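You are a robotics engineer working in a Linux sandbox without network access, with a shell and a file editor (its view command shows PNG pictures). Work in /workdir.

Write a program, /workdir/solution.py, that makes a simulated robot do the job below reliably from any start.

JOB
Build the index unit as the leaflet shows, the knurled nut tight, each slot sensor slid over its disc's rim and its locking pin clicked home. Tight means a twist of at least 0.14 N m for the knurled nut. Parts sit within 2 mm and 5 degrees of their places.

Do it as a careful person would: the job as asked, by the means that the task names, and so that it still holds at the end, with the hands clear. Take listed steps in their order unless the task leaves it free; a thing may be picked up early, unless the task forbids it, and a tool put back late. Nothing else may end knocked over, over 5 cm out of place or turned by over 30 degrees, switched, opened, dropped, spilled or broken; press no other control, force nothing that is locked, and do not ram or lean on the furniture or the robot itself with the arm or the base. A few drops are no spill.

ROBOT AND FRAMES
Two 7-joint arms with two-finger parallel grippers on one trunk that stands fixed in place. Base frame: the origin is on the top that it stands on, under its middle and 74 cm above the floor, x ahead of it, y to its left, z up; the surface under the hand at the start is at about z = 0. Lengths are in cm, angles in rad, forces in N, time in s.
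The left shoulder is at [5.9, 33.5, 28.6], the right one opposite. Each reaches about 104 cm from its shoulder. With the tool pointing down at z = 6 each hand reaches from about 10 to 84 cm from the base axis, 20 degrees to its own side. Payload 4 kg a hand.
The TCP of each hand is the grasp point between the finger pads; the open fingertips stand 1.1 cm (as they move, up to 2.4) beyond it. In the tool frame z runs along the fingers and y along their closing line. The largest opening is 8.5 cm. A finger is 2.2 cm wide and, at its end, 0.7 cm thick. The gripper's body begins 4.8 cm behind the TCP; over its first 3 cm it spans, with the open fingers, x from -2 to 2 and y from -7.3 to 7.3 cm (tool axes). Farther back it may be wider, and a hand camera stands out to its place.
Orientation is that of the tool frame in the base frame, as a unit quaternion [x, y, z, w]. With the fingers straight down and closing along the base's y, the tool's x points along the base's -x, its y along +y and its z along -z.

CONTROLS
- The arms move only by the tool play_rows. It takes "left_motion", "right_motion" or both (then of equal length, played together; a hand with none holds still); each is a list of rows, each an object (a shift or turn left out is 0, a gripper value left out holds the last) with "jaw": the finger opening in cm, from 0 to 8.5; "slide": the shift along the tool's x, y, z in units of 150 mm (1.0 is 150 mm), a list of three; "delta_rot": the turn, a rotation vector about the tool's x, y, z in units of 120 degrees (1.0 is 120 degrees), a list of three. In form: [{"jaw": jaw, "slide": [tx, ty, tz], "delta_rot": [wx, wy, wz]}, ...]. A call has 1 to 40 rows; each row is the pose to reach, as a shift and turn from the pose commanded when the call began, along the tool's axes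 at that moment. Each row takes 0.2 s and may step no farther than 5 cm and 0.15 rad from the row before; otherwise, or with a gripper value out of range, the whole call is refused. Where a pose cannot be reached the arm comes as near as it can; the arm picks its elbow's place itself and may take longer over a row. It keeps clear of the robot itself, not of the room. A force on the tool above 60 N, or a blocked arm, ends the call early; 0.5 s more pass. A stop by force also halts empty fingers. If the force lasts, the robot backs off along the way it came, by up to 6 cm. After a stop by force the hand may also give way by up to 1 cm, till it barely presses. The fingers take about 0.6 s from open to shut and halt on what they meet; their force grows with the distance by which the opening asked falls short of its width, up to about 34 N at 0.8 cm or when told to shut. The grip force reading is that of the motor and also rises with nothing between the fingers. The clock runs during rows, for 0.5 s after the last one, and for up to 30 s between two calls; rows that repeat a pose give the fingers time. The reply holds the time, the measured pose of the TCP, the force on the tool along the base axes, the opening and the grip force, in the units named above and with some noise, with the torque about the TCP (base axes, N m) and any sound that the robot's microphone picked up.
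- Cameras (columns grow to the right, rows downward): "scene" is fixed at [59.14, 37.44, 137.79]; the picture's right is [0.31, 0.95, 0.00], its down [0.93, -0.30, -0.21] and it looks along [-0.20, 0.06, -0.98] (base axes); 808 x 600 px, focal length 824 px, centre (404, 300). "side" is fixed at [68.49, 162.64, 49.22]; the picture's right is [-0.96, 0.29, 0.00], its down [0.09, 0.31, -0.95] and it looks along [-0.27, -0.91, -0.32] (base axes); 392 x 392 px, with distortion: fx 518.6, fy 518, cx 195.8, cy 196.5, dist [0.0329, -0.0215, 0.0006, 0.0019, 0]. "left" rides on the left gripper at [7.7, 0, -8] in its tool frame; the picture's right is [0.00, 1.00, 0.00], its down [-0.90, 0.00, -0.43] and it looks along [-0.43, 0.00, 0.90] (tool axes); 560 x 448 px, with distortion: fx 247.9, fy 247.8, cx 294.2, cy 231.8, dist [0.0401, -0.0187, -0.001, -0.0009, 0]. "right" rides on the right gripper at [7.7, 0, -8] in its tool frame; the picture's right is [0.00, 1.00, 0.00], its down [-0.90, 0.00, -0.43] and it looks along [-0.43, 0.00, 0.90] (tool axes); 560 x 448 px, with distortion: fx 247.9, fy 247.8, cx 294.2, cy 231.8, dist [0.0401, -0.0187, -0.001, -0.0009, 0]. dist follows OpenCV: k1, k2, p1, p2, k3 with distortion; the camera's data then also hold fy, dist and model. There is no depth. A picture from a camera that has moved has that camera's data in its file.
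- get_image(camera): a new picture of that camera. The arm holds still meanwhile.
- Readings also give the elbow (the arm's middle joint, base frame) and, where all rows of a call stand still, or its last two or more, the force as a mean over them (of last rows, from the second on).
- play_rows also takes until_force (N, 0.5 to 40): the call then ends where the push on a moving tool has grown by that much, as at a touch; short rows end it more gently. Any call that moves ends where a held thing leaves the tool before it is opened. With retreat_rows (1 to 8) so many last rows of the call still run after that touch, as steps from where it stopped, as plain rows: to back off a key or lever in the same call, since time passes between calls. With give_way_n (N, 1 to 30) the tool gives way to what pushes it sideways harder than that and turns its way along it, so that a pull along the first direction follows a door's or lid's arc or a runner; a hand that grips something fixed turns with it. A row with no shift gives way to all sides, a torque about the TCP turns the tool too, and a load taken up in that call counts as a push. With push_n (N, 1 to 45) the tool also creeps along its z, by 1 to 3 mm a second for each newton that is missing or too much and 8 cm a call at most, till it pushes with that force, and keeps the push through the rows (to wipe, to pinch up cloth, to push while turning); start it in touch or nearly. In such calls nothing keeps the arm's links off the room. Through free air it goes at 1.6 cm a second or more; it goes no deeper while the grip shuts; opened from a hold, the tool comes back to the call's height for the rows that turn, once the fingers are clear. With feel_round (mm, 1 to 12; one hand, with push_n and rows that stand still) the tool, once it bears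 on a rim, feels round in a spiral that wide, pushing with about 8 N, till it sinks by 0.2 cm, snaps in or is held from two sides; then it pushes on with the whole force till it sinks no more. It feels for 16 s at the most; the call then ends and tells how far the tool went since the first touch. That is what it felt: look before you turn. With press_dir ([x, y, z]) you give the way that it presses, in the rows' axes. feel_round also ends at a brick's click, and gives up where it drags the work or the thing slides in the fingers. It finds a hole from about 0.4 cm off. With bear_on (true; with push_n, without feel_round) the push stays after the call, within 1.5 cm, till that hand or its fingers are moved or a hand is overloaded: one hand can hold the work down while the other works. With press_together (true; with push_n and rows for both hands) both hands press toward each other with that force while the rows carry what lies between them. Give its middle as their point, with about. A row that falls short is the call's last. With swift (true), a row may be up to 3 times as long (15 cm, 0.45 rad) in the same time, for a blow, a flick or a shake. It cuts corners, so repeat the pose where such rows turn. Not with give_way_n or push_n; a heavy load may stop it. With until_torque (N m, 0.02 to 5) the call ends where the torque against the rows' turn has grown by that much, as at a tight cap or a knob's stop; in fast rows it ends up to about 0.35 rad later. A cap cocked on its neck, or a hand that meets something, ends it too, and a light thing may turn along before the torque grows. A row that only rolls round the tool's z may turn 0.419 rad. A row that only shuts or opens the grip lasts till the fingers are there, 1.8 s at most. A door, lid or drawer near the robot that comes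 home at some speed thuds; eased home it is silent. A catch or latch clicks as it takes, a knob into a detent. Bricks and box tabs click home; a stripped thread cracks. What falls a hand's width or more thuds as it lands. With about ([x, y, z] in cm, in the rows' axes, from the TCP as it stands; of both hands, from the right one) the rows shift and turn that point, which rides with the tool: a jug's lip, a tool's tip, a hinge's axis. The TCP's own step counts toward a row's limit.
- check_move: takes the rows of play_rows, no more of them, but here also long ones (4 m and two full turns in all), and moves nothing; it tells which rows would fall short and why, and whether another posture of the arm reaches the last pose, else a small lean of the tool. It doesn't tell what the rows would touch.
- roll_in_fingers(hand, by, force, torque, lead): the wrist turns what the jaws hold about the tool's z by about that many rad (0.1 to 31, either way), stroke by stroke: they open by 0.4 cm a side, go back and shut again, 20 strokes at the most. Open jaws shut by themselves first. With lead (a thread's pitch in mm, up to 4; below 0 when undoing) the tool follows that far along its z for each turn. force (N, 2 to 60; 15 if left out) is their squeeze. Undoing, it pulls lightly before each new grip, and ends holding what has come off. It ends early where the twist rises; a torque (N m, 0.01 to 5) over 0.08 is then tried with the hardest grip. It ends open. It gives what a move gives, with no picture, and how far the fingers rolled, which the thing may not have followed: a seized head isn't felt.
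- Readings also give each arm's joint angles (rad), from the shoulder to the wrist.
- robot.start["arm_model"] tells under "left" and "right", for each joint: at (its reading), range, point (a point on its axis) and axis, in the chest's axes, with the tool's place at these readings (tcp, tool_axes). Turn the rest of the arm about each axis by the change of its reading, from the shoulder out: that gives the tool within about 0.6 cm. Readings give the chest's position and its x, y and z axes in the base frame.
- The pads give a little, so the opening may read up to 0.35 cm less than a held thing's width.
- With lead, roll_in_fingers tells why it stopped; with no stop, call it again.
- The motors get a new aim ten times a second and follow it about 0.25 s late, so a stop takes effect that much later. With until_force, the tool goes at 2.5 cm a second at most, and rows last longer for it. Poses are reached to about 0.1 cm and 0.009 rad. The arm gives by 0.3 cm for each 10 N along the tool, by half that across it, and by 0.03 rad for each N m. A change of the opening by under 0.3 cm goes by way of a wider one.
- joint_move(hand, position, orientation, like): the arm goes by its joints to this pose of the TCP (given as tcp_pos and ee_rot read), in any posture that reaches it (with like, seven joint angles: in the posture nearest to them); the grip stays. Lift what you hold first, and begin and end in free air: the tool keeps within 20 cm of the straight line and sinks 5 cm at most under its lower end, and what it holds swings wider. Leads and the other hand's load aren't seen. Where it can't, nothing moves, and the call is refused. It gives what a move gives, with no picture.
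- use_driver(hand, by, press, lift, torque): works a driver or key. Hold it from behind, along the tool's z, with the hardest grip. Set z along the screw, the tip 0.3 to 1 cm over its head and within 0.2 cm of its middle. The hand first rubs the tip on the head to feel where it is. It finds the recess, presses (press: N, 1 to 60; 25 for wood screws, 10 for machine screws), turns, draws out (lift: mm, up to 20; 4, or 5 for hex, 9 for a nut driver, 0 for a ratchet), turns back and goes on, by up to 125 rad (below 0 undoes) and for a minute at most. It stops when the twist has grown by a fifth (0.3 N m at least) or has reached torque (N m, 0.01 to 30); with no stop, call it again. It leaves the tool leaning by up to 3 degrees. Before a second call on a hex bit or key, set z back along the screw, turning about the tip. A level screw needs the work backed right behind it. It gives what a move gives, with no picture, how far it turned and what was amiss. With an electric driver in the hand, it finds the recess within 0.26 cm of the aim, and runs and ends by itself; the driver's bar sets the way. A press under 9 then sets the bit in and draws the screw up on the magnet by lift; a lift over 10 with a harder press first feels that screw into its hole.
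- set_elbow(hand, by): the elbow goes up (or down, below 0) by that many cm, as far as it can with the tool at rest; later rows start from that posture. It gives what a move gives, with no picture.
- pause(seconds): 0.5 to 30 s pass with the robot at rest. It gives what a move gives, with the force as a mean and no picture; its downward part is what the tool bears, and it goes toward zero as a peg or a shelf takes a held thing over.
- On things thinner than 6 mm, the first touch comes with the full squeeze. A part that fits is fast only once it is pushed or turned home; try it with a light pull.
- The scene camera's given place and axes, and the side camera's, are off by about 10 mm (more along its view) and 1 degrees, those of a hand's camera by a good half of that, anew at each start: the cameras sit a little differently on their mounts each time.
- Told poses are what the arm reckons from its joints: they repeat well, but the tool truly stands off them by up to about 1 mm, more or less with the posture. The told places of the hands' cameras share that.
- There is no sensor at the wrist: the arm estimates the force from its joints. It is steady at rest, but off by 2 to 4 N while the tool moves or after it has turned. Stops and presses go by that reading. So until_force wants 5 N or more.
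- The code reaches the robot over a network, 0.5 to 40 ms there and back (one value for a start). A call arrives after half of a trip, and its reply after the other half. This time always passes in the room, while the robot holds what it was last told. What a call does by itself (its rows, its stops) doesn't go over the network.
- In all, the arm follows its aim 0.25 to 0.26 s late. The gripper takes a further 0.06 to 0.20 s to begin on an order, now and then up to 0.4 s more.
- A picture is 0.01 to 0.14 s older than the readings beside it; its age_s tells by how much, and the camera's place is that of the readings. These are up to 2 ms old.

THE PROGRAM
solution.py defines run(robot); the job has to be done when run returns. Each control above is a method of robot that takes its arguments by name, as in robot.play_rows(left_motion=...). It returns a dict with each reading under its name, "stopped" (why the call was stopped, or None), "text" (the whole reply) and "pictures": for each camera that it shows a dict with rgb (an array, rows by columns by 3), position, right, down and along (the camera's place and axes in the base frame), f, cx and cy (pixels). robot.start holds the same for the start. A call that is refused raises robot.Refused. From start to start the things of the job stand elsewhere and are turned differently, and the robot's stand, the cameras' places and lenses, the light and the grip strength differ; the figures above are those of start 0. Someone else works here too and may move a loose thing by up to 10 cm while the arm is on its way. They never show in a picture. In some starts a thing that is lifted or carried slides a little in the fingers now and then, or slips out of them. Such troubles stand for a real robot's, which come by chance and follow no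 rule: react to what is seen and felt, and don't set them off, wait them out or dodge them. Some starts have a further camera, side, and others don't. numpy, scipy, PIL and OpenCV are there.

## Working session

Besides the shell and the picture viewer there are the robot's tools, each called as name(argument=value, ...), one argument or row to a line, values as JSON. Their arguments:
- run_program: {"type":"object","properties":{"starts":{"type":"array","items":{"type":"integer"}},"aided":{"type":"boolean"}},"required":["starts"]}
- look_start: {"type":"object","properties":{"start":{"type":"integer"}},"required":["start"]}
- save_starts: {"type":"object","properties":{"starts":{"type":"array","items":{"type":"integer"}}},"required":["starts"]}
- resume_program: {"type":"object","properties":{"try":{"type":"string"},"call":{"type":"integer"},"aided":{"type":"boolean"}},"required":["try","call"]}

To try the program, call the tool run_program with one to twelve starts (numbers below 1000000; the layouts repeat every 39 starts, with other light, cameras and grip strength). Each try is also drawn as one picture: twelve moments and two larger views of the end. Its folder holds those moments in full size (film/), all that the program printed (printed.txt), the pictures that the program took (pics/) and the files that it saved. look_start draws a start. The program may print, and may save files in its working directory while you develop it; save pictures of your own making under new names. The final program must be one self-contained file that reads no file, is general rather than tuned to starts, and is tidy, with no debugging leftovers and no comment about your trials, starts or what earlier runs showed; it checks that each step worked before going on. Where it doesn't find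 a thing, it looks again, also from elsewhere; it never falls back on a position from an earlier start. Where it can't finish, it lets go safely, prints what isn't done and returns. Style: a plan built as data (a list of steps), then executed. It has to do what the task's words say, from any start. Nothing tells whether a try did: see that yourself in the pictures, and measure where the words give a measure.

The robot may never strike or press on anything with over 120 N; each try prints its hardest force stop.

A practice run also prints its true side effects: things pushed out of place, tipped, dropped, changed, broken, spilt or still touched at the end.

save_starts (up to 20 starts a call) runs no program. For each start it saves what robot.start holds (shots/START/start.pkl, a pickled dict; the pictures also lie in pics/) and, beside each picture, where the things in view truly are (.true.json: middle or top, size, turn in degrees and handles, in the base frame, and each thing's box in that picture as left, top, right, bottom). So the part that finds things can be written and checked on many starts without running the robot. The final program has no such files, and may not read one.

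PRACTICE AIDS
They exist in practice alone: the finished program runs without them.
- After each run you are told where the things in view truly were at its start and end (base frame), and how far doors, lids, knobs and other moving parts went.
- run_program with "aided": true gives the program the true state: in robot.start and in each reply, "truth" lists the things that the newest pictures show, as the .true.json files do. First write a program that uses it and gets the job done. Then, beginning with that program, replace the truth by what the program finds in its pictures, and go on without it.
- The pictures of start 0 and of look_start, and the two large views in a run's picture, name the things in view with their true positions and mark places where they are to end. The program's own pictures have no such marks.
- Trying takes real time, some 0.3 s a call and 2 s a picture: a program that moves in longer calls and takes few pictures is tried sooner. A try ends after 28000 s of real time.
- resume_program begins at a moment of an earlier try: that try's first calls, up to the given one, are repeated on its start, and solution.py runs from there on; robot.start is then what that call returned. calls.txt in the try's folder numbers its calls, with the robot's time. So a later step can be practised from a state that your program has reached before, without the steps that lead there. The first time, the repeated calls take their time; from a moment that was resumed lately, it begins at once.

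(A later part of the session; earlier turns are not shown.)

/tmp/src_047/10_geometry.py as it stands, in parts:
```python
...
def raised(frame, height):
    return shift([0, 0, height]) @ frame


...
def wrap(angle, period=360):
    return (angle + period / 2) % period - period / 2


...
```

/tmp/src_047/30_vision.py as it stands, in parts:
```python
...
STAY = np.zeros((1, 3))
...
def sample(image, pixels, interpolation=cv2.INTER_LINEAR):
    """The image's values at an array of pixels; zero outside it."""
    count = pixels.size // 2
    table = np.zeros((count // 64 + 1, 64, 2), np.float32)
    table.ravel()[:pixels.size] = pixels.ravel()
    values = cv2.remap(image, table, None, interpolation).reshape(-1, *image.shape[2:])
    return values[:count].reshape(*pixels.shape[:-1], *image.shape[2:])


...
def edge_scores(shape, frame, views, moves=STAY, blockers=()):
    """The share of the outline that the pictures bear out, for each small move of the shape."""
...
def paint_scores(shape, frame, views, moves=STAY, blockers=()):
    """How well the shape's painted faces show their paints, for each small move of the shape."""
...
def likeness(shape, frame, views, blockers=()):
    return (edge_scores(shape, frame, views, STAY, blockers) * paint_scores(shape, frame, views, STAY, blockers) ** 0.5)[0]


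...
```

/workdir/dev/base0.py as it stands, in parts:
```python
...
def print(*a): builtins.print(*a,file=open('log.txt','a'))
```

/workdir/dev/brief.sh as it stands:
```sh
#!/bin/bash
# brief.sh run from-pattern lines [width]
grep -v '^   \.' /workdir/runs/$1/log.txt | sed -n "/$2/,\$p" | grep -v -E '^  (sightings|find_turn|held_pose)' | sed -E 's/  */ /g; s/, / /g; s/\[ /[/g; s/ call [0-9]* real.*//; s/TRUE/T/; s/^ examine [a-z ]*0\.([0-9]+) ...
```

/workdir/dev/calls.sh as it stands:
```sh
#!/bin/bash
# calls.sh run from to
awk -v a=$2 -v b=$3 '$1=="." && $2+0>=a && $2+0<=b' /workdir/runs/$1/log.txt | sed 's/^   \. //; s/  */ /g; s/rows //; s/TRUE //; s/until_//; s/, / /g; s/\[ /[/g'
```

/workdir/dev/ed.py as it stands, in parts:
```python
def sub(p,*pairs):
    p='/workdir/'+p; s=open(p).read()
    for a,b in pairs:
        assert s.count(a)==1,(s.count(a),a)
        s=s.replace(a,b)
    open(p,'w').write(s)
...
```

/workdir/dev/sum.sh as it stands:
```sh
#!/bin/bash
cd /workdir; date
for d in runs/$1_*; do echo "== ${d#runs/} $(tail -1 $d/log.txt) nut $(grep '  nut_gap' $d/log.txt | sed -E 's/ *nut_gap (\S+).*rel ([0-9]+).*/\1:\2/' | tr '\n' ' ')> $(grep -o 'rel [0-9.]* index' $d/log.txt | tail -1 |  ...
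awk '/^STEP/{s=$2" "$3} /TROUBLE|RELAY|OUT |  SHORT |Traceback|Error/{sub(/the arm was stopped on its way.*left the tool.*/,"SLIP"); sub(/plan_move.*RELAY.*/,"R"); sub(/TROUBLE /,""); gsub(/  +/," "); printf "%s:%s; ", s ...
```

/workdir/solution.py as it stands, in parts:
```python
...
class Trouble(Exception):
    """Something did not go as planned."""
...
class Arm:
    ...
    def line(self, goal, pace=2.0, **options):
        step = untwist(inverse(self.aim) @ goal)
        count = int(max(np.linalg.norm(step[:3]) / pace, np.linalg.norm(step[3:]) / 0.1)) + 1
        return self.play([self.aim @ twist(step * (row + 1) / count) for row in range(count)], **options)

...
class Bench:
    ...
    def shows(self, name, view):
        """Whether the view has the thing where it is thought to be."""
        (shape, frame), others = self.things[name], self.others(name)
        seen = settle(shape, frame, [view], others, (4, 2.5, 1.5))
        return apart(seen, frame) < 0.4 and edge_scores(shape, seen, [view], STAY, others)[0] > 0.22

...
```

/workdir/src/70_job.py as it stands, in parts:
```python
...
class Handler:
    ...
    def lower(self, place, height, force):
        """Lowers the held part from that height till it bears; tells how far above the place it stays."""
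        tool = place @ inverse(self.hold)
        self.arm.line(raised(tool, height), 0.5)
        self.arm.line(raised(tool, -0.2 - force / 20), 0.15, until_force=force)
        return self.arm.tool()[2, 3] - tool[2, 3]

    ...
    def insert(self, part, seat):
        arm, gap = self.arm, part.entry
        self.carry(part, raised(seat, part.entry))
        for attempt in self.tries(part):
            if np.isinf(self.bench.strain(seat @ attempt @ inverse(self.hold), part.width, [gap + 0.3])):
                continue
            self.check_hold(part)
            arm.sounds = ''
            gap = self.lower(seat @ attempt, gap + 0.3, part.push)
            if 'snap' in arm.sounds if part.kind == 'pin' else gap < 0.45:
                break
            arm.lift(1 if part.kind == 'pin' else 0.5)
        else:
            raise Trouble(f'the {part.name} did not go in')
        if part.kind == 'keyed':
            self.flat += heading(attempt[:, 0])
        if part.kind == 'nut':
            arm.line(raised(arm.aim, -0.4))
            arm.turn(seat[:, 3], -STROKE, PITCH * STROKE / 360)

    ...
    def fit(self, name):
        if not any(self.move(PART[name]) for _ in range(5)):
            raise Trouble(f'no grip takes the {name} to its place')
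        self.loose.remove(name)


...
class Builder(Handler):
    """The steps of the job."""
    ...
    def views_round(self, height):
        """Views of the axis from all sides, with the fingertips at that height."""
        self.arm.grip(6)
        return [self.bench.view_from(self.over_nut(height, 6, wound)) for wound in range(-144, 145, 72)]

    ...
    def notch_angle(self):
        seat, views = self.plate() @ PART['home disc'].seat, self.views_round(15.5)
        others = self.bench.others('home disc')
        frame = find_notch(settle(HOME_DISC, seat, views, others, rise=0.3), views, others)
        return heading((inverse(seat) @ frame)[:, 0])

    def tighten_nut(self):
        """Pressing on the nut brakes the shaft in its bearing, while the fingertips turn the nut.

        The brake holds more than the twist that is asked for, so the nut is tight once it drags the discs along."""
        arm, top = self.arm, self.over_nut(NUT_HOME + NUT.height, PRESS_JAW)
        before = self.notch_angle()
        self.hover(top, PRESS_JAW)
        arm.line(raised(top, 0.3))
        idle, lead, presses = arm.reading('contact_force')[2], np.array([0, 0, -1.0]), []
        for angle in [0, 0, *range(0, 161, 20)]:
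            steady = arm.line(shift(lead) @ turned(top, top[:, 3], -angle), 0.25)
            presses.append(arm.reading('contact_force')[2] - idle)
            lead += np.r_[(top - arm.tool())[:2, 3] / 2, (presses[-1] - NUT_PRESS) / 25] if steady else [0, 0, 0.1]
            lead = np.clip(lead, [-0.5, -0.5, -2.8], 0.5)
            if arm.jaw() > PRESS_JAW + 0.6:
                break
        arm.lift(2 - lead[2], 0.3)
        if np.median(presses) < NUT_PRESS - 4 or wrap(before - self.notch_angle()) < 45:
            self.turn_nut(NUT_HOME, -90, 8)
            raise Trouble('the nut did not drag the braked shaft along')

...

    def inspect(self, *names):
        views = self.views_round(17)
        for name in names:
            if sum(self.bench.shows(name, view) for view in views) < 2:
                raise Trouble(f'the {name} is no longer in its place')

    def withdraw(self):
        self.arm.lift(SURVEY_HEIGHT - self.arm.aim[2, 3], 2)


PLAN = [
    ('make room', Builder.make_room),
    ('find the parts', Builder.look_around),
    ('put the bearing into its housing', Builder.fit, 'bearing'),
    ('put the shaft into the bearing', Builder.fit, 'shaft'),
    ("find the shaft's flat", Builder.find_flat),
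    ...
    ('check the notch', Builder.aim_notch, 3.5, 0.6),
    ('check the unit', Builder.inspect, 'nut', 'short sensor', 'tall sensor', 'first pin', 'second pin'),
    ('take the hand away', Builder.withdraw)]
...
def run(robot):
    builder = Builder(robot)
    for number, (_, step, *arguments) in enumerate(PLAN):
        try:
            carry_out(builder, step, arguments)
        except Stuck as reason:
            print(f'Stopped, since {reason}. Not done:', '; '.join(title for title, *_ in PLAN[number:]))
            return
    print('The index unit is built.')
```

```bash
cd /workdir && rm -rf /tmp/src_052; cp -r src /tmp/src_052; dev/sum.sh 052 | cut -c1-500; grep -n -i -E 'stopped' runs/052_start75/log.txt | grep -v until | cut -c1-220; grep -n -i -E 'stopped' runs/050_start72/log.txt | grep -v until | cut -c1-220; dev/brief.sh 052_start63 'STEP tighten' 60 | grep -E 'notch|STEP'; awk '/STEP fit first/{f=1} f' runs/052_start95/log.txt | grep -E 'snap|plan_move|lower| move ' | sed -E 's/ +/ /g' | cut -c1-220
```

```text
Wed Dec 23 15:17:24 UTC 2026
== 052_start46 END 658 real 3129 nut 0.67:271 0.04:190 0.02:190 > 169.0
fit slotted: SLIP; fit tall: R; fit tall: SLIP; fit tall: R; fit tall: SLIP; 
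== 052_start62 END 545 real 2446 nut 0.67:139 0.02:60 0.01:60 > 37.0
== 052_start63 END 612 real 2656 nut 0.70:288 0.06:207 0.03:206 > 186.0
fit short: R; 
== 052_start66 END 527 real 2410 nut 0.67:188 -0.01:107 0.01:107 > 85.0
== 052_start67 END 608 real 2474 nut 0.71:323 0.03:242 0.04:241 > 220.0
fit pulley: the pulley is no longer there; fit short: R; 
== 052_start71 END 587 real 2416 nut 0.69:301 0.03:219 0.04:218 > 197.0
fit pulley: SLIP; fit short: R; 
== 052_start75 END 553 real 2341 nut 0.69:54 0.04:333 0.05:332 > 311.0
== 052_start95 END 695 real 3256 nut 0.69:115 0.04:35 0.02:35 > 14.0
fit slotted: SLIP; fit short: R; fit short: OUT a move was refused: it found no way there; nothing moved; fit short: there is no free way; fit short: there is no free way; fit short: R; fit tall: R; 
451:   . 379 728.5 rows  [42.78 40.29 10.91] y-139 t0 err [ 0.5  -0.1   2.08] F [-4.5, -2.0, 8.5] -0.19 w 1.21 stopped in row 4 (left hand): the force   TRUE [43.2, 40.3, 9.9] y-165.0 t0 z9.1 rel 311.0 index -116.0
455:   . 383 736.0 rows  [42.77 40.46 14.85] y-199 t0 err [ 0.17 -0.11 -1.8 ] F [-4.1, -3.0, 4.4] -0.2 w 1.23 stopped in row 8 (left hand): the held t  TRUE [43.3, 40.3, 9.9] y138.0 t2 z9.1 rel 311.0 index -173.0
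161:   . 115 283.1 swing  [36.58 33.4  14.25] y-169 t32 err [ 0.03  0.03 -0.01] F [0.2, 1.0, -1.2] 0.07 w 0.0 stopped (left hand): the held thing left thud TRUE [27.2, 36.9, 0.9] y-108.0 t180 z0.0 
165:  TROUBLE the arm was stopped on its way: stopped (left hand): the held thing left the tool; the commanded pose is now the measured one
547:   . 446 889.9 rows  [35.76 33.33 11.02] y-149 t0 err [0.18 0.14 1.93] F [-1.3, -1.6, 6.0] -0.25 w 1.2 stopped in row 4 (left hand): the force   TRUE [36.1, 33.2, 9.9] y84.0 t0 z9.1 rel 345.0 index 99.0
551:   . 450 896.6 rows  [35.66 33.24 14.99] y-209 t0 err [-0.03  0.05 -1.94] F [1.6, -4.0, 0.9] -0.28 w 1.2 stopped in row 8 (left hand): the held t  TRUE [36.1, 33.2, 9.9] y28.0 t0 z9.2 rel 345.0 index 43.0
STEP tighten_nut
 notch_angle 2.2 T [43.2 40.4 8.6] y-134 t0 z8.0 (39s)
 notch_angle -138.5 T [43.1 40.3 8.6] y87 t0 z8.0 (45s)
STEP aim_notch 2 1
 notch_angle -138.5 T [43.1 40.3 8.6] y87 t0 z8.0 (39s)
 notch_angle 2.2 T [43.1 40.3 8.6] y-134 t0 z8.0 (43s)
 notch_angle 1.3 T [43.2 40.3 8.6] y-136 t0 z8.0 (52s)
STEP fit short sensor
STEP fit tall sensor
STEP fit first pin
STEP fit second pin
STEP aim_notch 3.5 0.6
 notch_angle 5.6 T [43.1 40.3 8.6] y-129 t0 z8.0 (36s)
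 notch_angle 3.3 T [43.1 40.3 8.6] y-132 t0 z8.0 (52s)
STEP inspect nut short sensor tall sensor first pin second pin
STEP withdraw
 plan_move [26.41 34.3 4.74] y60 t-16 -> [24.92 22.1 5.13] y45 t-16 (1s)
 . 645 1481.5 rows {'until_force': 20} [24.9 22.05 4.12] y45 t-16 err [-0.04 -0.05 1.2 ] F [-2.0, -1.3, 0.3] -0.05 w 1.48 stopped in row 17 (left hand): the force snap TRUE [24.7, 21.9, 2.3] y-141.0 t0 z0.5 
 lower gap 0.43 (9s)
 move True TRUE [24.7, 21.9, 2.3] y-141.0 t0 z0.5 (60s)
 plan_move [24.63 13.02 4.72] y45 t11 -> [33.49 30.63 5.08] y-135 t11 (3s)
 . 667 1534.4 rows {'until_force': 20} [33.48 30.63 4.22] y-135 t11 err [-0. 0.02 0.91] F [1.7, 1.9, 0.4] 0.07 w 1.48 stopped in row 20 (left hand): the force snap TRUE [33.3, 30.5, 2.2] y54.0 t0 z0.4 
 lower gap 0.01 (8s)
 move True TRUE [33.3, 30.5, 2.2] y54.0 t0 z0.4 (72s)
```

```bash
cd /workdir && dev/calls.sh 052_start75 371 385 | sed -E 's/\[4[0-9.]* 40[0-9.]* 9[0-9.]*\] y[-0-9.]* //' | cut -c1-170; dev/calls.sh 052_start62 $(grep -m1 'STEP tighten' runs/052_start62/log.txt | awk '{print $4+17, $4+29}') | sed -E 's/\[4[0-9.]* 40[0-9.]* 9[0-9.]*\] y[-0-9.]* //' | cut -c1-170; awk '/STEP fit tall/{f=1} /STEP fit first/{f=0} f' runs/052_start63/log.txt | tail -17 | sed -E 's/ +/ /g; s/stopped in row [0-9]* .left hand.: the force/STOP/' | cut -c1-200
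```

```text
371 717.0 [43.16 40.31 13.27] y-39 t0 err [-0.01 -0. 0.01] F [-0.6 -0.4 1.4] -0.06 w 1.21 t0 z9.2 rel 332.0 index -44.0
372 718.7 [43.16 40.31 11.97] y-39 t0 err [0.05 -0. 1.03] F [-4.7 -0.3 23.6] -0.21 w 1.21 t0 z9.1 rel 332.0 index -44.0
373 720.0 [43.14 40.31 11.02] y-39 t0 err [0.18 -0. 1.98] F [-8.2 -0.7 44.5] -0.26 w 1.28 t1 z9.1 rel 331.0 index -44.0
374 720.7 [43.06 40.31 10.9 ] y-39 t0 err [0.25 0.02 2.09] F [-8.0 -1.8 45.7] -0.14 w 1.28 t1 z9.1 rel 331.0 index -44.0
375 722.6 [42.99 40.31 10.83] y-59 t0 err [0.3 0.03 2.16] F [-7.3 -2.8 47.4] -0.03 w 1.28 t0 z9.1 rel 316.0 index -48.0
376 724.4 [42.92 40.29 10.83] y-79 t0 err [0.38 0.04 2.15] F [-9.4 -5.2 48.3] -0.04 w 1.28 t0 z9.1 rel 311.0 index -61.0
377 725.7 [42.86 40.28 10.87] y-99 t0 err [0.39 0.04 2.11] F [-7.9 -3.0 47.7] -0.09 w 1.23 t0 z9.1 rel 311.0 index -81.0
378 727.0 [42.81 40.28 10.88] y-119 t0 err [0.41 0.01 2.1 ] F [-7.9 -2.5 48.0] -0.05 w 1.23 t0 z9.1 rel 311.0 index -101.0
379 728.5 [42.78 40.29 10.91] y-139 t0 err [0.5 -0.1 2.08] F [-4.5 -2.0 8.5] -0.19 w 1.21 stopped in row 4 (left hand): the force t0 z9.1 rel 311.0 index -116.0
380 731.4 [42.78 40.29 11.01] y-159 t0 err [0.41 -0.15 1.98] F [-6.9 -4.5 49.4] -0.04 w 0.99 t0 z9.1 rel 311.0 index -133.0
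381 732.8 [42.77 40.38 11.09] y-179 t0 err [0.39 -0.23 1.9 ] F [-8.4 -6.0 49.2] 0.09 w 0.99 t0 z9.1 rel 311.0 index -153.0
382 734.1 [42.77 40.46 11.16] y-199 t0 err [0.33 -0.28 1.84] F [-9.8 -5.8 50.3] 0.04 w 0.99 t0 z9.1 rel 311.0 index -172.0
383 736.0 [42.77 40.46 14.85] y-199 t0 err [0.17 -0.11 -1.8 ] F [-4.1 -3.0 4.4] -0.2 w 1.23 stopped in row 8 (left hand): the held t t2 z9.1 rel 311.0 index -173.0
384 738.0 [42.77 40.46 14.85] y-199 t0 err [0.05 0. 0.01] F [-4.6 -3.2 2.1] -0.29 w 1.23 t0 z9.2 rel 311.0 index -173.0
385 739.3 {'jaw': 6.0} [42.82 40.46 14.86] y-199 t-0 err [0. 0. -0.01] F [-4.8 -3.3 2.3] -0.22 w 6.01 t0 z9.2 rel 311.0 index -173.0
373 749.0 [43.13 40.33 11.97] y-39 t0 err [0.04 -0.02 1.01] F [-6.2 -2.1 21.2] -0.06 w 1.29 t0 z9.1 rel 60.0 index 29.0
374 750.6 [43.11 40.34 10.95] y-39 t0 err [0.15 -0. 2.01] F [-9.4 -3.7 42.6] -0.02 w 1.35 t1 z9.1 rel 60.0 index 29.0
375 751.3 [43.05 40.34 10.79] y-39 t0 err [0.21 0.02 2.17] F [-9.2 -3.9 45.8] -0.05 w 1.35 t0 z9.1 rel 59.0 index 29.0
376 752.6 [42.99 40.32 10.76] y-59 t0 err [0.28 0.04 2.2 ] F [-7.0 -3.9 45.5] 0.04 w 1.35 t0 z9.1 rel 42.0 index 27.0
377 754.0 [42.92 40.31 10.72] y-79 t0 err [0.34 0. 2.24] F [-5.9 -3.5 45.1] -0.05 w 1.41 t0 z9.1 rel 36.0 index 15.0
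378 755.3 [42.85 40.32 10.66] y-99 t0 err [0.42 0. 2.29] F [-6.1 -3.9 47.7] 0.01 w 1.41 t0 z9.1 rel 36.0 index -5.0
379 756.6 [42.79 40.32 10.7 ] y-119 t0 err [0.42 -0.02 2.25] F [-5.8 -4.1 48.5] -0.01 w 1.41 t0 z9.1 rel 36.0 index -25.0
380 757.9 [42.75 40.34 10.78] y-139 t0 err [0.42 -0.06 2.16] F [-5.1 -4.5 47.0] -0.03 w 1.41 t0 z9.1 rel 36.0 index -45.0
381 759.3 [42.73 40.36 10.79] y-159 t0 err [0.44 -0.08 2.15] F [-6.0 -3.3 48.2] -0.08 w 1.41 t0 z9.1 rel 36.0 index -65.0
382 760.6 [42.71 40.39 10.86] y-179 t0 err [0.43 -0.11 2.08] F [-4.2 -3.1 46.2] -0.16 w 1.41 t0 z9.1 rel 36.0 index -85.0
383 761.9 [42.71 40.41 10.84] y-199 t0 err [0.39 -0.12 2.12] F [-5.1 -4.7 46.6] -0.04 w 1.41 t0 z9.1 rel 36.0 index -105.0
384 764.0 [42.71 40.41 14.97] y-199 t0 err [0.21 -0.1 -1.98] F [1.2 -2.1 -2.0] -0.34 w 2.64 stopped in row 8 (left hand): the held t t0 z9.2 rel 37.0 index -106.0
385 765.9 [42.71 40.41 14.97] y-199 t0 err [0.03 0.04 0.02] F [0.7 -2.0 -2.8] -0.4 w 1.17 t0 z9.2 rel 37.0 index -106.0
 . 512 1013.8 rows [47.11 44.22 11.23] y45 t23 err [ 0. -0.04 -0.06] F [-1.2, 0.3, -1.2] -0.2 w 2.0 TRUE [48.2, 45.4, 6.8] y46.0 t1 z2.9 
 . view 101 call 513 check_hold
 held_pose [ 0. -0. -0.1] 0.4 was [47.58 44.62 2.94] y45.2 l0.1 TRUE [48.2, 45.4, 6.8] y46.0 t1 z2.9 (0s)
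 . 514 1015.0 rows [46.82 44.5 9.93] y45 t23 err [ 0.01 -0.04 0.03] F [-1.0, -0.2, -1.8] -0.14 w 2.0 TRUE [47.9, 45.7, 5.6] y46.0 t1 z1.7 
 . 515 1016.6 rows {'until_force': 9} [46.82 44.5 8.68] y45 t23 err [ 0. -0.06 1.17] F [-1.1, 0.7, 0.0] -0.19 w 2.0 STOP TRUE [48.0, 45.7, 5.5] y46.0 t1 z1.6 
 lower gap 0.52 (6s)
 . 516 1017.3 rows [46.82 44.44 10.15] y45 t23 err [-0.02 0. 0. ] F [-1.5, 0.4, -1.7] -0.27 w 2.0 TRUE [47.9, 45.7, 5.8] y46.0 t1 z1.9 
 . 517 1018.0 rows [47.1 44.22 10.15] y45 t23 err [-0.03 0.07 -0.06] F [-1.1, 0.8, -2.2] -0.19 w 2.0 TRUE [48.2, 45.6, 5.7] y46.0 t1 z1.8 
 . 518 1020.2 rows {'until_force': 9} [47.1 44.22 8.68] y45 t23 err [0.03 0.02 0.78] F [1.7, -1.3, 1.4] 0.16 w 2.0 STOP TRUE [48.3, 45.5, 5.1] y46.0 t0 z1.2 
 lower gap 0.13 (5s)
 . 519 1020.9 rows [47.1 44.22 9.38] y45 t23 err [0.05 0.03 0.08] F [1.0, -1.0, 1.9] -0.09 w 2.0 TRUE [48.3, 45.5, 5.1] y46.0 t0 z1.2 
 . 520 1024.2 rows {'until_force': 18} [45.2 42.3 9.38] y45 t23 err [0.1 0.1 0.08] F [2.9, 0.4, 2.4] -0.07 w 2.0 TRUE [46.5, 43.7, 5.1] y46.0 t1 z1.2 
 . 521 1024.9 rows [45.3 42.4 9.46] y45 t24 err [ 0.03 -0.01 0.01] F [1.6, -0.1, 0.7] -0.08 w 2.0 TRUE [46.5, 43.7, 5.1] y46.0 t1 z1.2 
 . 522 1025.9 rows {'jaw': 3.0} [45.3 42.4 9.46] y45 t24 err [-0.01 0.01 -0.01] F [0.8, 0.3, 0.6] 0.12 w 3.0 TRUE [46.5, 43.7, 5.1] y46.0 t0 z1.2 
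 . 523 1027.4 rows [45.3 42.4 14.09] y45 t24 err [-0.01 0.03 0.01] F [-0.6, 0.3, 0.1] -0.15 w 3.0 TRUE [46.5, 43.7, 5.1] y46.0 t0 z1.2 
 . view 102 call 524 move
 move True TRUE [46.5, 43.7, 5.1] y46.0 t0 z1.2 (92s)
```

```bash
cd /workdir && python3 - <<'E'
exec(open('dev/ed.py').read())
sub('src/70_job.py',("for angle in [0, 0, *range(0, 161, 20)]:","for angle in 0, 0, 0, 20, 40, 60, 80:"),
("wrap(before - self.notch_angle()) < 45:","wrap(before - self.notch_angle()) < 30:"),
("""        if part.kind == 'nut':
            arm.line(raised(arm.aim, -0.4))""","""        elif part.kind == 'pin':
            self.lower(seat @ attempt, gap, part.push)
        elif part.kind == 'nut':
            arm.line(raised(arm.aim, -0.4))"""),
("        self.loose.remove(name)","        self.loose.discard(name)"),
("""    def inspect(self, *names):
        views = self.views_round(17)
        for name in names:
            if sum(self.bench.shows(name, view) for view in views) < 2:
                raise Trouble(f'the {name} is no longer in its place')
""","""    def inspect(self, *names):
        \"\"\"Looks at these parts from all sides, and fits again any that is no longer in its place.\"\"\"
        views = self.views_round(17)
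        for name in names:
            if sum(self.bench.shows(name, view) for view in views) < 2:
                self.loose.add(name)
            if name in self.loose:
                self.fit(name)
"""),
("""('check the unit', Builder.inspect, 'nut', 'short sensor',""","""('check the sensors and pins', Builder.inspect, 'short sensor',"""),
("""        except Stuck as reason:
""","""        except Stuck as reason:
            with suppress(Trouble):
                builder.withdraw()
"""))
sub('src/30_vision.py',("table = np.zeros((count // 64 + 1, 64, 2), np.float32)","table = np.zeros((count // 256 + 1, 256, 2), np.float32)"),
("""    return (edge_scores(shape, frame, views, STAY, blockers) * paint_scores(shape, frame, views, STAY, blockers) ** 0.5)[0]
""","""    edges, paints = [scores(shape, frame, views, STAY, blockers)[0] for scores in (edge_scores, paint_scores)]
    return edges * np.sqrt(paints)
"""))
s=open('src/10_geometry.py').read()
open('src/10_geometry.py','w').write('''"""Builds the index unit with the left arm and its hand camera.

PLAN, at the end of the file, lists the steps; run() carries them out. Things are found by fitting
their shapes to the pictures' edges and colours. Lengths are in cm, and angles in degrees except
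for the joints'.
"""
'''+s)
E
cat src/*.py | awk 'length>120{print NR": "$0}'; dev/build.sh final; python3 -m pyflakes solution.py 2>&1 | head; python3 - <<'E'
import ast,re
s=open('/workdir/solution.py').read(); t=ast.parse(s)
names=[n.name for n in ast.walk(t) if isinstance(n,(ast.FunctionDef,ast.ClassDef))]+[x.id for n in t.body if isinstance(n,ast.Assign) for x in ast.walk(n.targets[0]) if isinstance(x,ast.Name)]
print([n for n in names if len(re.findall(r'\b'+n+r'\b',s))<2])
E
grep -n -i -E 'start [0-9]|trial|debug|todo|print' solution.py
```

```text
252: TRUNK = Shape(Prism(circle(5.5)[::2], -1, 8), Prism(box([-11, 7.5], [-2.9, 2.9]), 6, 11), Prism(box([-11, 1.7], [-2, 2]), 10, 80))
1640 solution.py
python3.13: No module named pyflakes
[]
451:        def misfits(trial):
452:            rows = [trial]
454:                error = np.sum(view.pixels(placing(trial * spread, view), points) * normals, 1) - targets
1638:            print(f'Stopped, since {reason}. Not done:', '; '.join(title for title, *_ in PLAN[number:]))
1640:    print('The index unit is built.')
```

```bash
cd /workdir && ls && cat dev/build.sh && wc -l src/*.py && grep -n "TRUNK" src/*.py | head && awk 'length>120{print FILENAME": "FNR": "length}' src/*.py
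```

```text
dev
pics
runs
shots
solution.py
src
start0
tab.py
tab2.py
#!/bin/bash
# build.sh final | build.sh "python settings"
cd /workdir
if [ "$1" = final ]; then cat src/*.py > solution.py; else (cat src/*.py dev/wrap.py; echo "$1") > solution.py; fi
python3 -c "import solution" && wc -l solution.py; rm -rf __pycache__
   99 src/10_geometry.py
   99 src/20_shapes.py
   54 src/25_things.py
   41 src/28_hand.py
  363 src/30_vision.py
   77 src/40_chain.py
  110 src/50_arm.py
  211 src/60_bench.py
  586 src/70_job.py
 1640 total
src/25_things.py:54:TRUNK = Shape(Prism(circle(5.5)[::2], -1, 8), Prism(box([-11, 7.5], [-2.9, 2.9]), 6, 11), Prism(box([-11, 1.7], [-2, 2]), 10, 80))
src/30_vision.py:268:    blockers = [(other, frame) for other, frame in known if other in (EASEL, ARM_BASE, TRUNK)]
src/60_bench.py:28:                       'trunk': (TRUNK, pose())}
src/25_things.py: 54: 130
```

```bash
cd /workdir && cat src/10_geometry.py src/20_shapes.py src/25_things.py src/28_hand.py
```

```text
"""Builds the index unit with the left arm and its hand camera.

PLAN, at the end of the file, lists the steps; run() carries them out. Things are found by fitting
their shapes to the pictures' edges and colours. Lengths are in cm, and angles in degrees except
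for the joints'.
"""
from contextlib import suppress
from functools import lru_cache
from itertools import cycle
from typing import NamedTuple

import cv2
import numpy as np
from scipy.ndimage import gaussian_filter1d, median_filter
from scipy.optimize import least_squares
from scipy.spatial.transform import Rotation


# ---------------------------------------------------------------- geometry

def pose(x=0.0, y=0.0, z=0.0, yaw=0.0, pitch=0.0, roll=0.0):
    """A 4 x 4 pose: turned about z, then about its own y and x."""
    yaw, pitch, roll = np.radians([yaw, pitch, roll])
    return twist([x, y, z, 0, 0, yaw]) @ twist([0, 0, 0, 0, pitch, 0]) @ twist([0, 0, 0, roll, 0, 0])


def shift(vector):
    matrix = np.eye(4)
    matrix[:len(vector), 3] = vector
    return matrix


def raised(frame, height):
    return shift([0, 0, height]) @ frame


def twist(vector):
    """The pose for a shift and a rotation vector (rad), six numbers in all."""
    matrix = shift(vector[:3])
    matrix[:3, :3] = cv2.Rodrigues(np.array(vector[3:], float))[0]
    return matrix


def untwist(frame):
    return np.r_[frame[:3, 3], Rotation.from_matrix(frame[:3, :3]).as_rotvec()]


def inverse(frame):
    return np.linalg.inv(frame)


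def apply(frame, points):
    return np.asarray(points) @ frame[:3, :3].T + frame[:3, 3]


def heading(vector):
    return np.degrees(np.arctan2(vector[1], vector[0]))


def lean(frame):
    return np.degrees(np.arccos(np.clip(frame[2, 2], -1, 1)))


def stands(frame):
    return lean(frame) < 35


def upside_down(frame):
    return lean(frame) > 145


def wrap(angle, period=360):
    return (angle + period / 2) % period - period / 2


def tool_pose(point, yaw, tilt=0.0):
    """Fingers down and the camera looking toward yaw; tilt swings the fingers that way too."""
    return pose(*point, yaw, 180 - tilt)


def grid(*axes):
    return np.stack(np.meshgrid(*axes, indexing='ij'), -1).reshape(-1, len(axes))


def at_height(points, height):
    return np.c_[points, np.full(len(points), height)]


def unit(angles):
    return np.stack([np.cos(angles), np.sin(angles)], -1)


def turned(frame, centre, angle):
    """The frame after a turn about the upright line through centre."""
    return pose(*centre[:3], angle) @ shift(-centre[:3]) @ frame


def apart(frame, other):
    return np.linalg.norm(frame[:3, 3] - other[:3, 3])


# ------------------------------------------------------------------ shapes

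def circle(radius, x=0.0, y=0.0, flat=None):
    """A round polygon; flat cuts it off that far from its middle, on the -y side."""
    cut = np.arccos(flat / radius) if flat else np.pi / 32
    angles = np.linspace(cut, 2 * np.pi - cut, 32)
    return np.c_[x + radius * np.sin(angles), y - radius * np.cos(angles)]


def box(xs, ys):
    (left, right), (front, back) = sorted(xs), sorted(ys)
    return np.array([[left, front], [right, front], [right, back], [left, back]], float)


class Prism:
    """An upright prism over a convex polygon; with no height, a mark on a face."""

    def __init__(self, corners, low, high=None, paint=None, detail=1, hole=False):
        self.corners, self.paint = corners, paint
        self.solid = high is not None and not hole
        self.low, self.high = low, low if high is None else high
        sides = np.roll(corners, -1, 0) - corners
        lengths = np.linalg.norm(sides, axis=1)
        sides /= lengths[:, None]
        self.normals = sides[:, ::-1] * [1, -1]
        self.offsets = np.sum(self.normals * corners, 1)
        self.sharp = np.sum(sides * np.roll(sides, 1, 0), 1) < 0.9
        self.spacing = 0.08 * np.sqrt(lengths.sum())
        run = np.arange(0.5, detail * lengths.sum() / self.spacing) * self.spacing / detail
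        side = np.searchsorted(np.cumsum(lengths), run)
        self.rim = corners[side] + sides[side] * (run - (np.cumsum(lengths) - lengths)[side])[:, None]
        self.rim_ways = sides[side]
        self.middle = np.r_[self.rim.mean(0), (self.low + self.high) / 2]
        self.face = at_height(self.rim - self.spacing * self.normals[side], max(self.middle[2], self.high - 0.3))

    def edges(self, eye):
        """Points on the edges and the silhouette, and the way that each edge runs."""
        levels = {self.low, self.high}
        facing = self.normals @ eye[:2] > self.offsets
        posts = self.corners[self.sharp | (facing != np.roll(facing, 1))]
        heights = np.arange(self.low + self.spacing / 2, self.high, self.spacing)
        points = [at_height(self.rim, z) for z in levels] + [at_height(posts, z) for z in heights]
        ways = [at_height(self.rim_ways, 0)] * len(levels) + [at_height(0 * posts, 1)] * len(heights)
        return np.hstack([np.vstack(points), np.vstack(ways)])

    def hides(self, points, eye):
        normals = np.vstack([at_height(self.normals, 0), [0, 0, 1], [0, 0, -1]])
        room = np.r_[self.offsets, self.high, -self.low] - 0.01 - points @ normals.T
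        rate = (eye - points) @ normals.T + 1e-9
        share = room / rate
        return np.where(rate < 0, share, 0).max(1) < np.where(rate > 0, share, 1).min(1)

    def distance(self, points):
        beside = (points[:, :2] @ self.normals.T - self.offsets).max(1)
        beyond = np.maximum(points[:, 2] - self.high, self.low - points[:, 2])
        return np.where(np.minimum(beside, beyond) > 0, np.hypot(beside, beyond), np.maximum(beside, beyond))


class Shape:
    """A body made of prisms. It is looked for by the first painted one.

    turns: how many headings it takes to tell it from afar; falls: the ways that it can lie."""

    def __init__(self, *prisms, turns=1, falls=()):
        self.prisms = prisms
        self.painted = [prism for prism in prisms if prism.paint]
        self.drab = all(prism.paint in ('steel', 'black') for prism in self.painted)
        self.solids = [prism for prism in prisms if prism.solid]
        self.points = np.vstack([at_height(each.rim[::2], z) for each in self.solids for z in (each.low, each.high)])
        self.height = self.points[:, 2].max()
        self.middle = np.array([0, 0, self.height / 2])
        self.rests = [(self.grounded(rest), 60 if 0 < lean(rest) < 170 else turns) for rest in (np.eye(4), *falls)]

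    def heights(self, frame):
        return apply(frame, self.points)[:, 2]

    def grounded(self, frame):
        return raised(frame, -self.heights(frame).min())

    def hides(self, points, eye):
        return np.any([prism.hides(points, eye) for prism in self.solids], 0)

    def outline(self, eye):
        edges = np.vstack([prism.edges(eye) for prism in self.prisms])
        return np.hsplit(edges[~self.hides(edges[:, :3], eye)], 2)

    def odds(self, frame):
        """What a fit in that pose is worth. An underside that shows more lines than the top proves more."""
        below, above = [len(self.outline(np.array([0, 0, z]))[0]) for z in (-20, 20)]
        return (0.95 if lean(frame) > 1 else 1) * (np.sqrt(below / above) if upside_down(frame) else 1)

    def distance(self, points):
        """How far the points are from the body; beyond 3 cm, just that."""
        near = np.all((points > self.points.min(0) - 3) & (points < self.points.max(0) + 3), 1)
        distances = np.full(len(points), 3.0)
        distances[near] = np.min([prism.distance(points[near]) for prism in self.solids], 0)
        return distances


def slot(angle, width, inner, detail=1):
    corners = at_height(box([inner, 2.6], [-width / 2, width / 2]), 0)
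    return Prism(apply(pose(yaw=angle), corners)[:, :2], 0, 0.2, detail=detail, hole=True)


def disc(paint, *cuts):
    return Shape(Prism(circle(2.74), 0, 0.2, paint), Prism(circle(1.2), 0.2, 1.1),
                 Prism(D_BORE, 0, 1.1, detail=3, hole=True), *cuts, falls=[UPSIDE_DOWN])


def sensor(paint, top):
    """About the foot of its post; the fork points to -x."""
    prong = box([-1.55, -0.75], [-0.4, 0.4])
    on_back, on_fork = pose(pitch=heading([-3.1, top - 1])), pose(pitch=-heading([1.1, top - 1.45]))
    return Shape(Prism(box([-0.75, 0.45], [-1, 1]), top - 1.75, top, paint),
                 Prism(box([-0.45, 0.45], [-1, 1]), 1, top - 1.75),
                 Prism(box([-0.45, 3.55], [-1, 1]), 0, 1, paint), Prism(circle(0.3, 2.37), 1),
                 Prism(prong, top - 1.45, top - 1.1), Prism(prong, top - 0.55, top - 0.2),
                 turns=60, falls=[pose(roll=90), pose(roll=-90), on_back, on_fork])


ON_SIDE, UPSIDE_DOWN = pose(pitch=90), pose(pitch=180)
D_BORE = circle(0.61, flat=0.49)
PLATE = Shape(
    Prism(circle(2.3), 1.2, 2.45, 'dark'), Prism(box([-9.76, 9.76], [-3.58, 3.58]), 0, 1.2),
    Prism(circle(1.65), 2.45), Prism(box([-2.6, 2.6], [-3.37, -2.7]), 1.2, paint='gold'),
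    *[Prism(circle(0.35, *at), 1.27) for at in grid([-8.8, 8.8], [-2.7, 2.7])],
    *[Prism(circle(0.3, x), 1.2) for x in (-6.08, 6.08)],
    *[Prism(box([2.7 * x, 3.28 * x], [-1.42, 1.42]), 1.2, 1.6) for x in (-1, 1)],
    *[Prism(box([3.28 * x, 9.36 * x], [1.05 * y, 1.42 * y]), 1.2, 1.42) for x, y in grid([-1, 1], [-1, 1])],
    turns=120)
BOARD = Shape(Prism(circle(0.6), 2.2, paint='dark'), Prism(box([-2.1, 10.9], [-2.8, 2.8]), 0, 2.2),
              Prism(circle(0.3, 5), 2.2), Prism(circle(0.3, 8.8), 2.2), turns=120)
BEARING = Shape(Prism(circle(1.33), 1.6, paint='red'), Prism(circle(1.58), 0, 1.6),
                Prism(circle(0.86), 1.6), Prism(circle(0.66), 1.6), falls=[ON_SIDE])
SHAFT = Shape(Prism(circle(1.1), 1.5, 2.3, 'steel'), Prism(circle(0.6), 0, 1.5),
              Prism(circle(0.575, flat=0.43), 2.3, 7.3, detail=3), Prism(circle(0.38), 7.3, 8.05, 'steel'),
              Prism(circle(0.26), 8.2), falls=[pose(pitch=96)])
PULLEY = Shape(Prism(circle(2), 0, 1.8, 'gold'), Prism(D_BORE, 1.8, detail=3), falls=[ON_SIDE])
SLOTTED_DISC = disc('steel', *[slot(angle, 0.2, 2.27) for angle in range(0, 360, 30)])
SPACER = Shape(Prism(circle(1), 0.06, 0.94, 'red'), Prism(circle(0.63), 0.94), falls=[ON_SIDE])
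HOME_DISC = disc('black', slot(-90, 0.75, 2.1, detail=2))
NUT = Shape(Prism(circle(1.28), 0.4, 1.4, 'gold'), Prism(circle(0.7), 0, 0.4),
            Prism(circle(0.4), 1.4), Prism(circle(0.4), 0), falls=[ON_SIDE, UPSIDE_DOWN])
TALL_SENSOR, SHORT_SENSOR = sensor('orange', 7.75), sensor('blue', 5.65)
PIN = Shape(Prism(circle(0.75), 1.95, 3.58, 'green'), Prism(circle(0.28), 0, 1.95),
            falls=[pose(pitch=88), UPSIDE_DOWN])
LEAFLET = Shape(Prism(box([-21, 21], [0, 29.7]), -0.05, 0), Prism(box([-10.1, 10.1], [0.8, 26.6]), 0),
                Prism(box([-20.2, 20.2], [9.4, 18]), 0))
EASEL = Shape(Prism(box([-21.2, 21.2], [-0.6, 30]), -10, 0.1))
ARM_BASE = Shape(Prism(circle(5.4)[::4], -1, 34))
TRUNK = Shape(Prism(circle(5.5)[::2], -1, 8), Prism(box([-11, 7.5], [-2.9, 2.9]), 6, 11), Prism(box([-11, 1.7], [-2, 2]), 10, 80))


# -------------------------------------------------------------------- hand

def fingertip(jaw):
    """How far the fingertips stand beyond the TCP; they swing on links."""
    return np.sqrt(5.75 ** 2 - (jaw / 2 - 0.55) ** 2) - 3.33


def section(xs, ys, z):
    return at_height(grid(xs, ys), z)


def fingers(jaw):
    """Both fingers in the tool's frame, as blocks of eight corners."""
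    inner, tip = jaw / 2, fingertip(jaw)
    profile = [(1.1, inner, inner + 0.75, tip), (1.1, inner, inner + 1.4, tip - 3.75),
               (1.95, inner + 0.3, inner + 3.1, tip - 5.3), (2, jaw / 4, 6.8, -6.4)]
    return [np.vstack([section([-x, x], [side * near, side * far], z) for x, near, far, z in ends])
            for side in (-1, 1) for ends in zip(profile, profile[1:])]


def block(xs, ys, zs):
    return grid(zs, xs, ys)[:, [1, 2, 0]]


PALM = block([-2.2, 2.2], [-6.8, 6.8], [-6.9, -10])
HOUSINGS = [block([-3.8, 3.8], [-4.2, 4.2], [-7.8, -36]), block([3.5, 10.6], [-2, 2], [-7.6, -12.5]),
            block([-6.3, 0], [-3, 3], [-9.5, -14]), block([0, 8.5], [-4.5, 4.5], [-15, -19])]


@lru_cache
def hand_points(jaw):
    """Points that fill the hand, each with the distance that it is to keep from things."""
    filled = []
    for corners in fingers(jaw) + [PALM] + HOUSINGS:
        spacing = min(0.3 + 0.12 * (fingertip(jaw) - corners[:, 2].mean()), 2)
        shares = [np.linspace([1, 0], [0, 1], int(size / spacing) + 2) for size in np.ptp(corners, axis=0)[[2, 0, 1]]]
        filled.append(np.einsum('ai,bj,ck,ijkd', *shares, corners.reshape(2, 2, 2, 3)).reshape(-1, 3))
    points = np.vstack(filled)
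    return np.c_[points, np.minimum(0.03 + 0.05 * (fingertip(jaw) - points[:, 2]), 0.6)]
```

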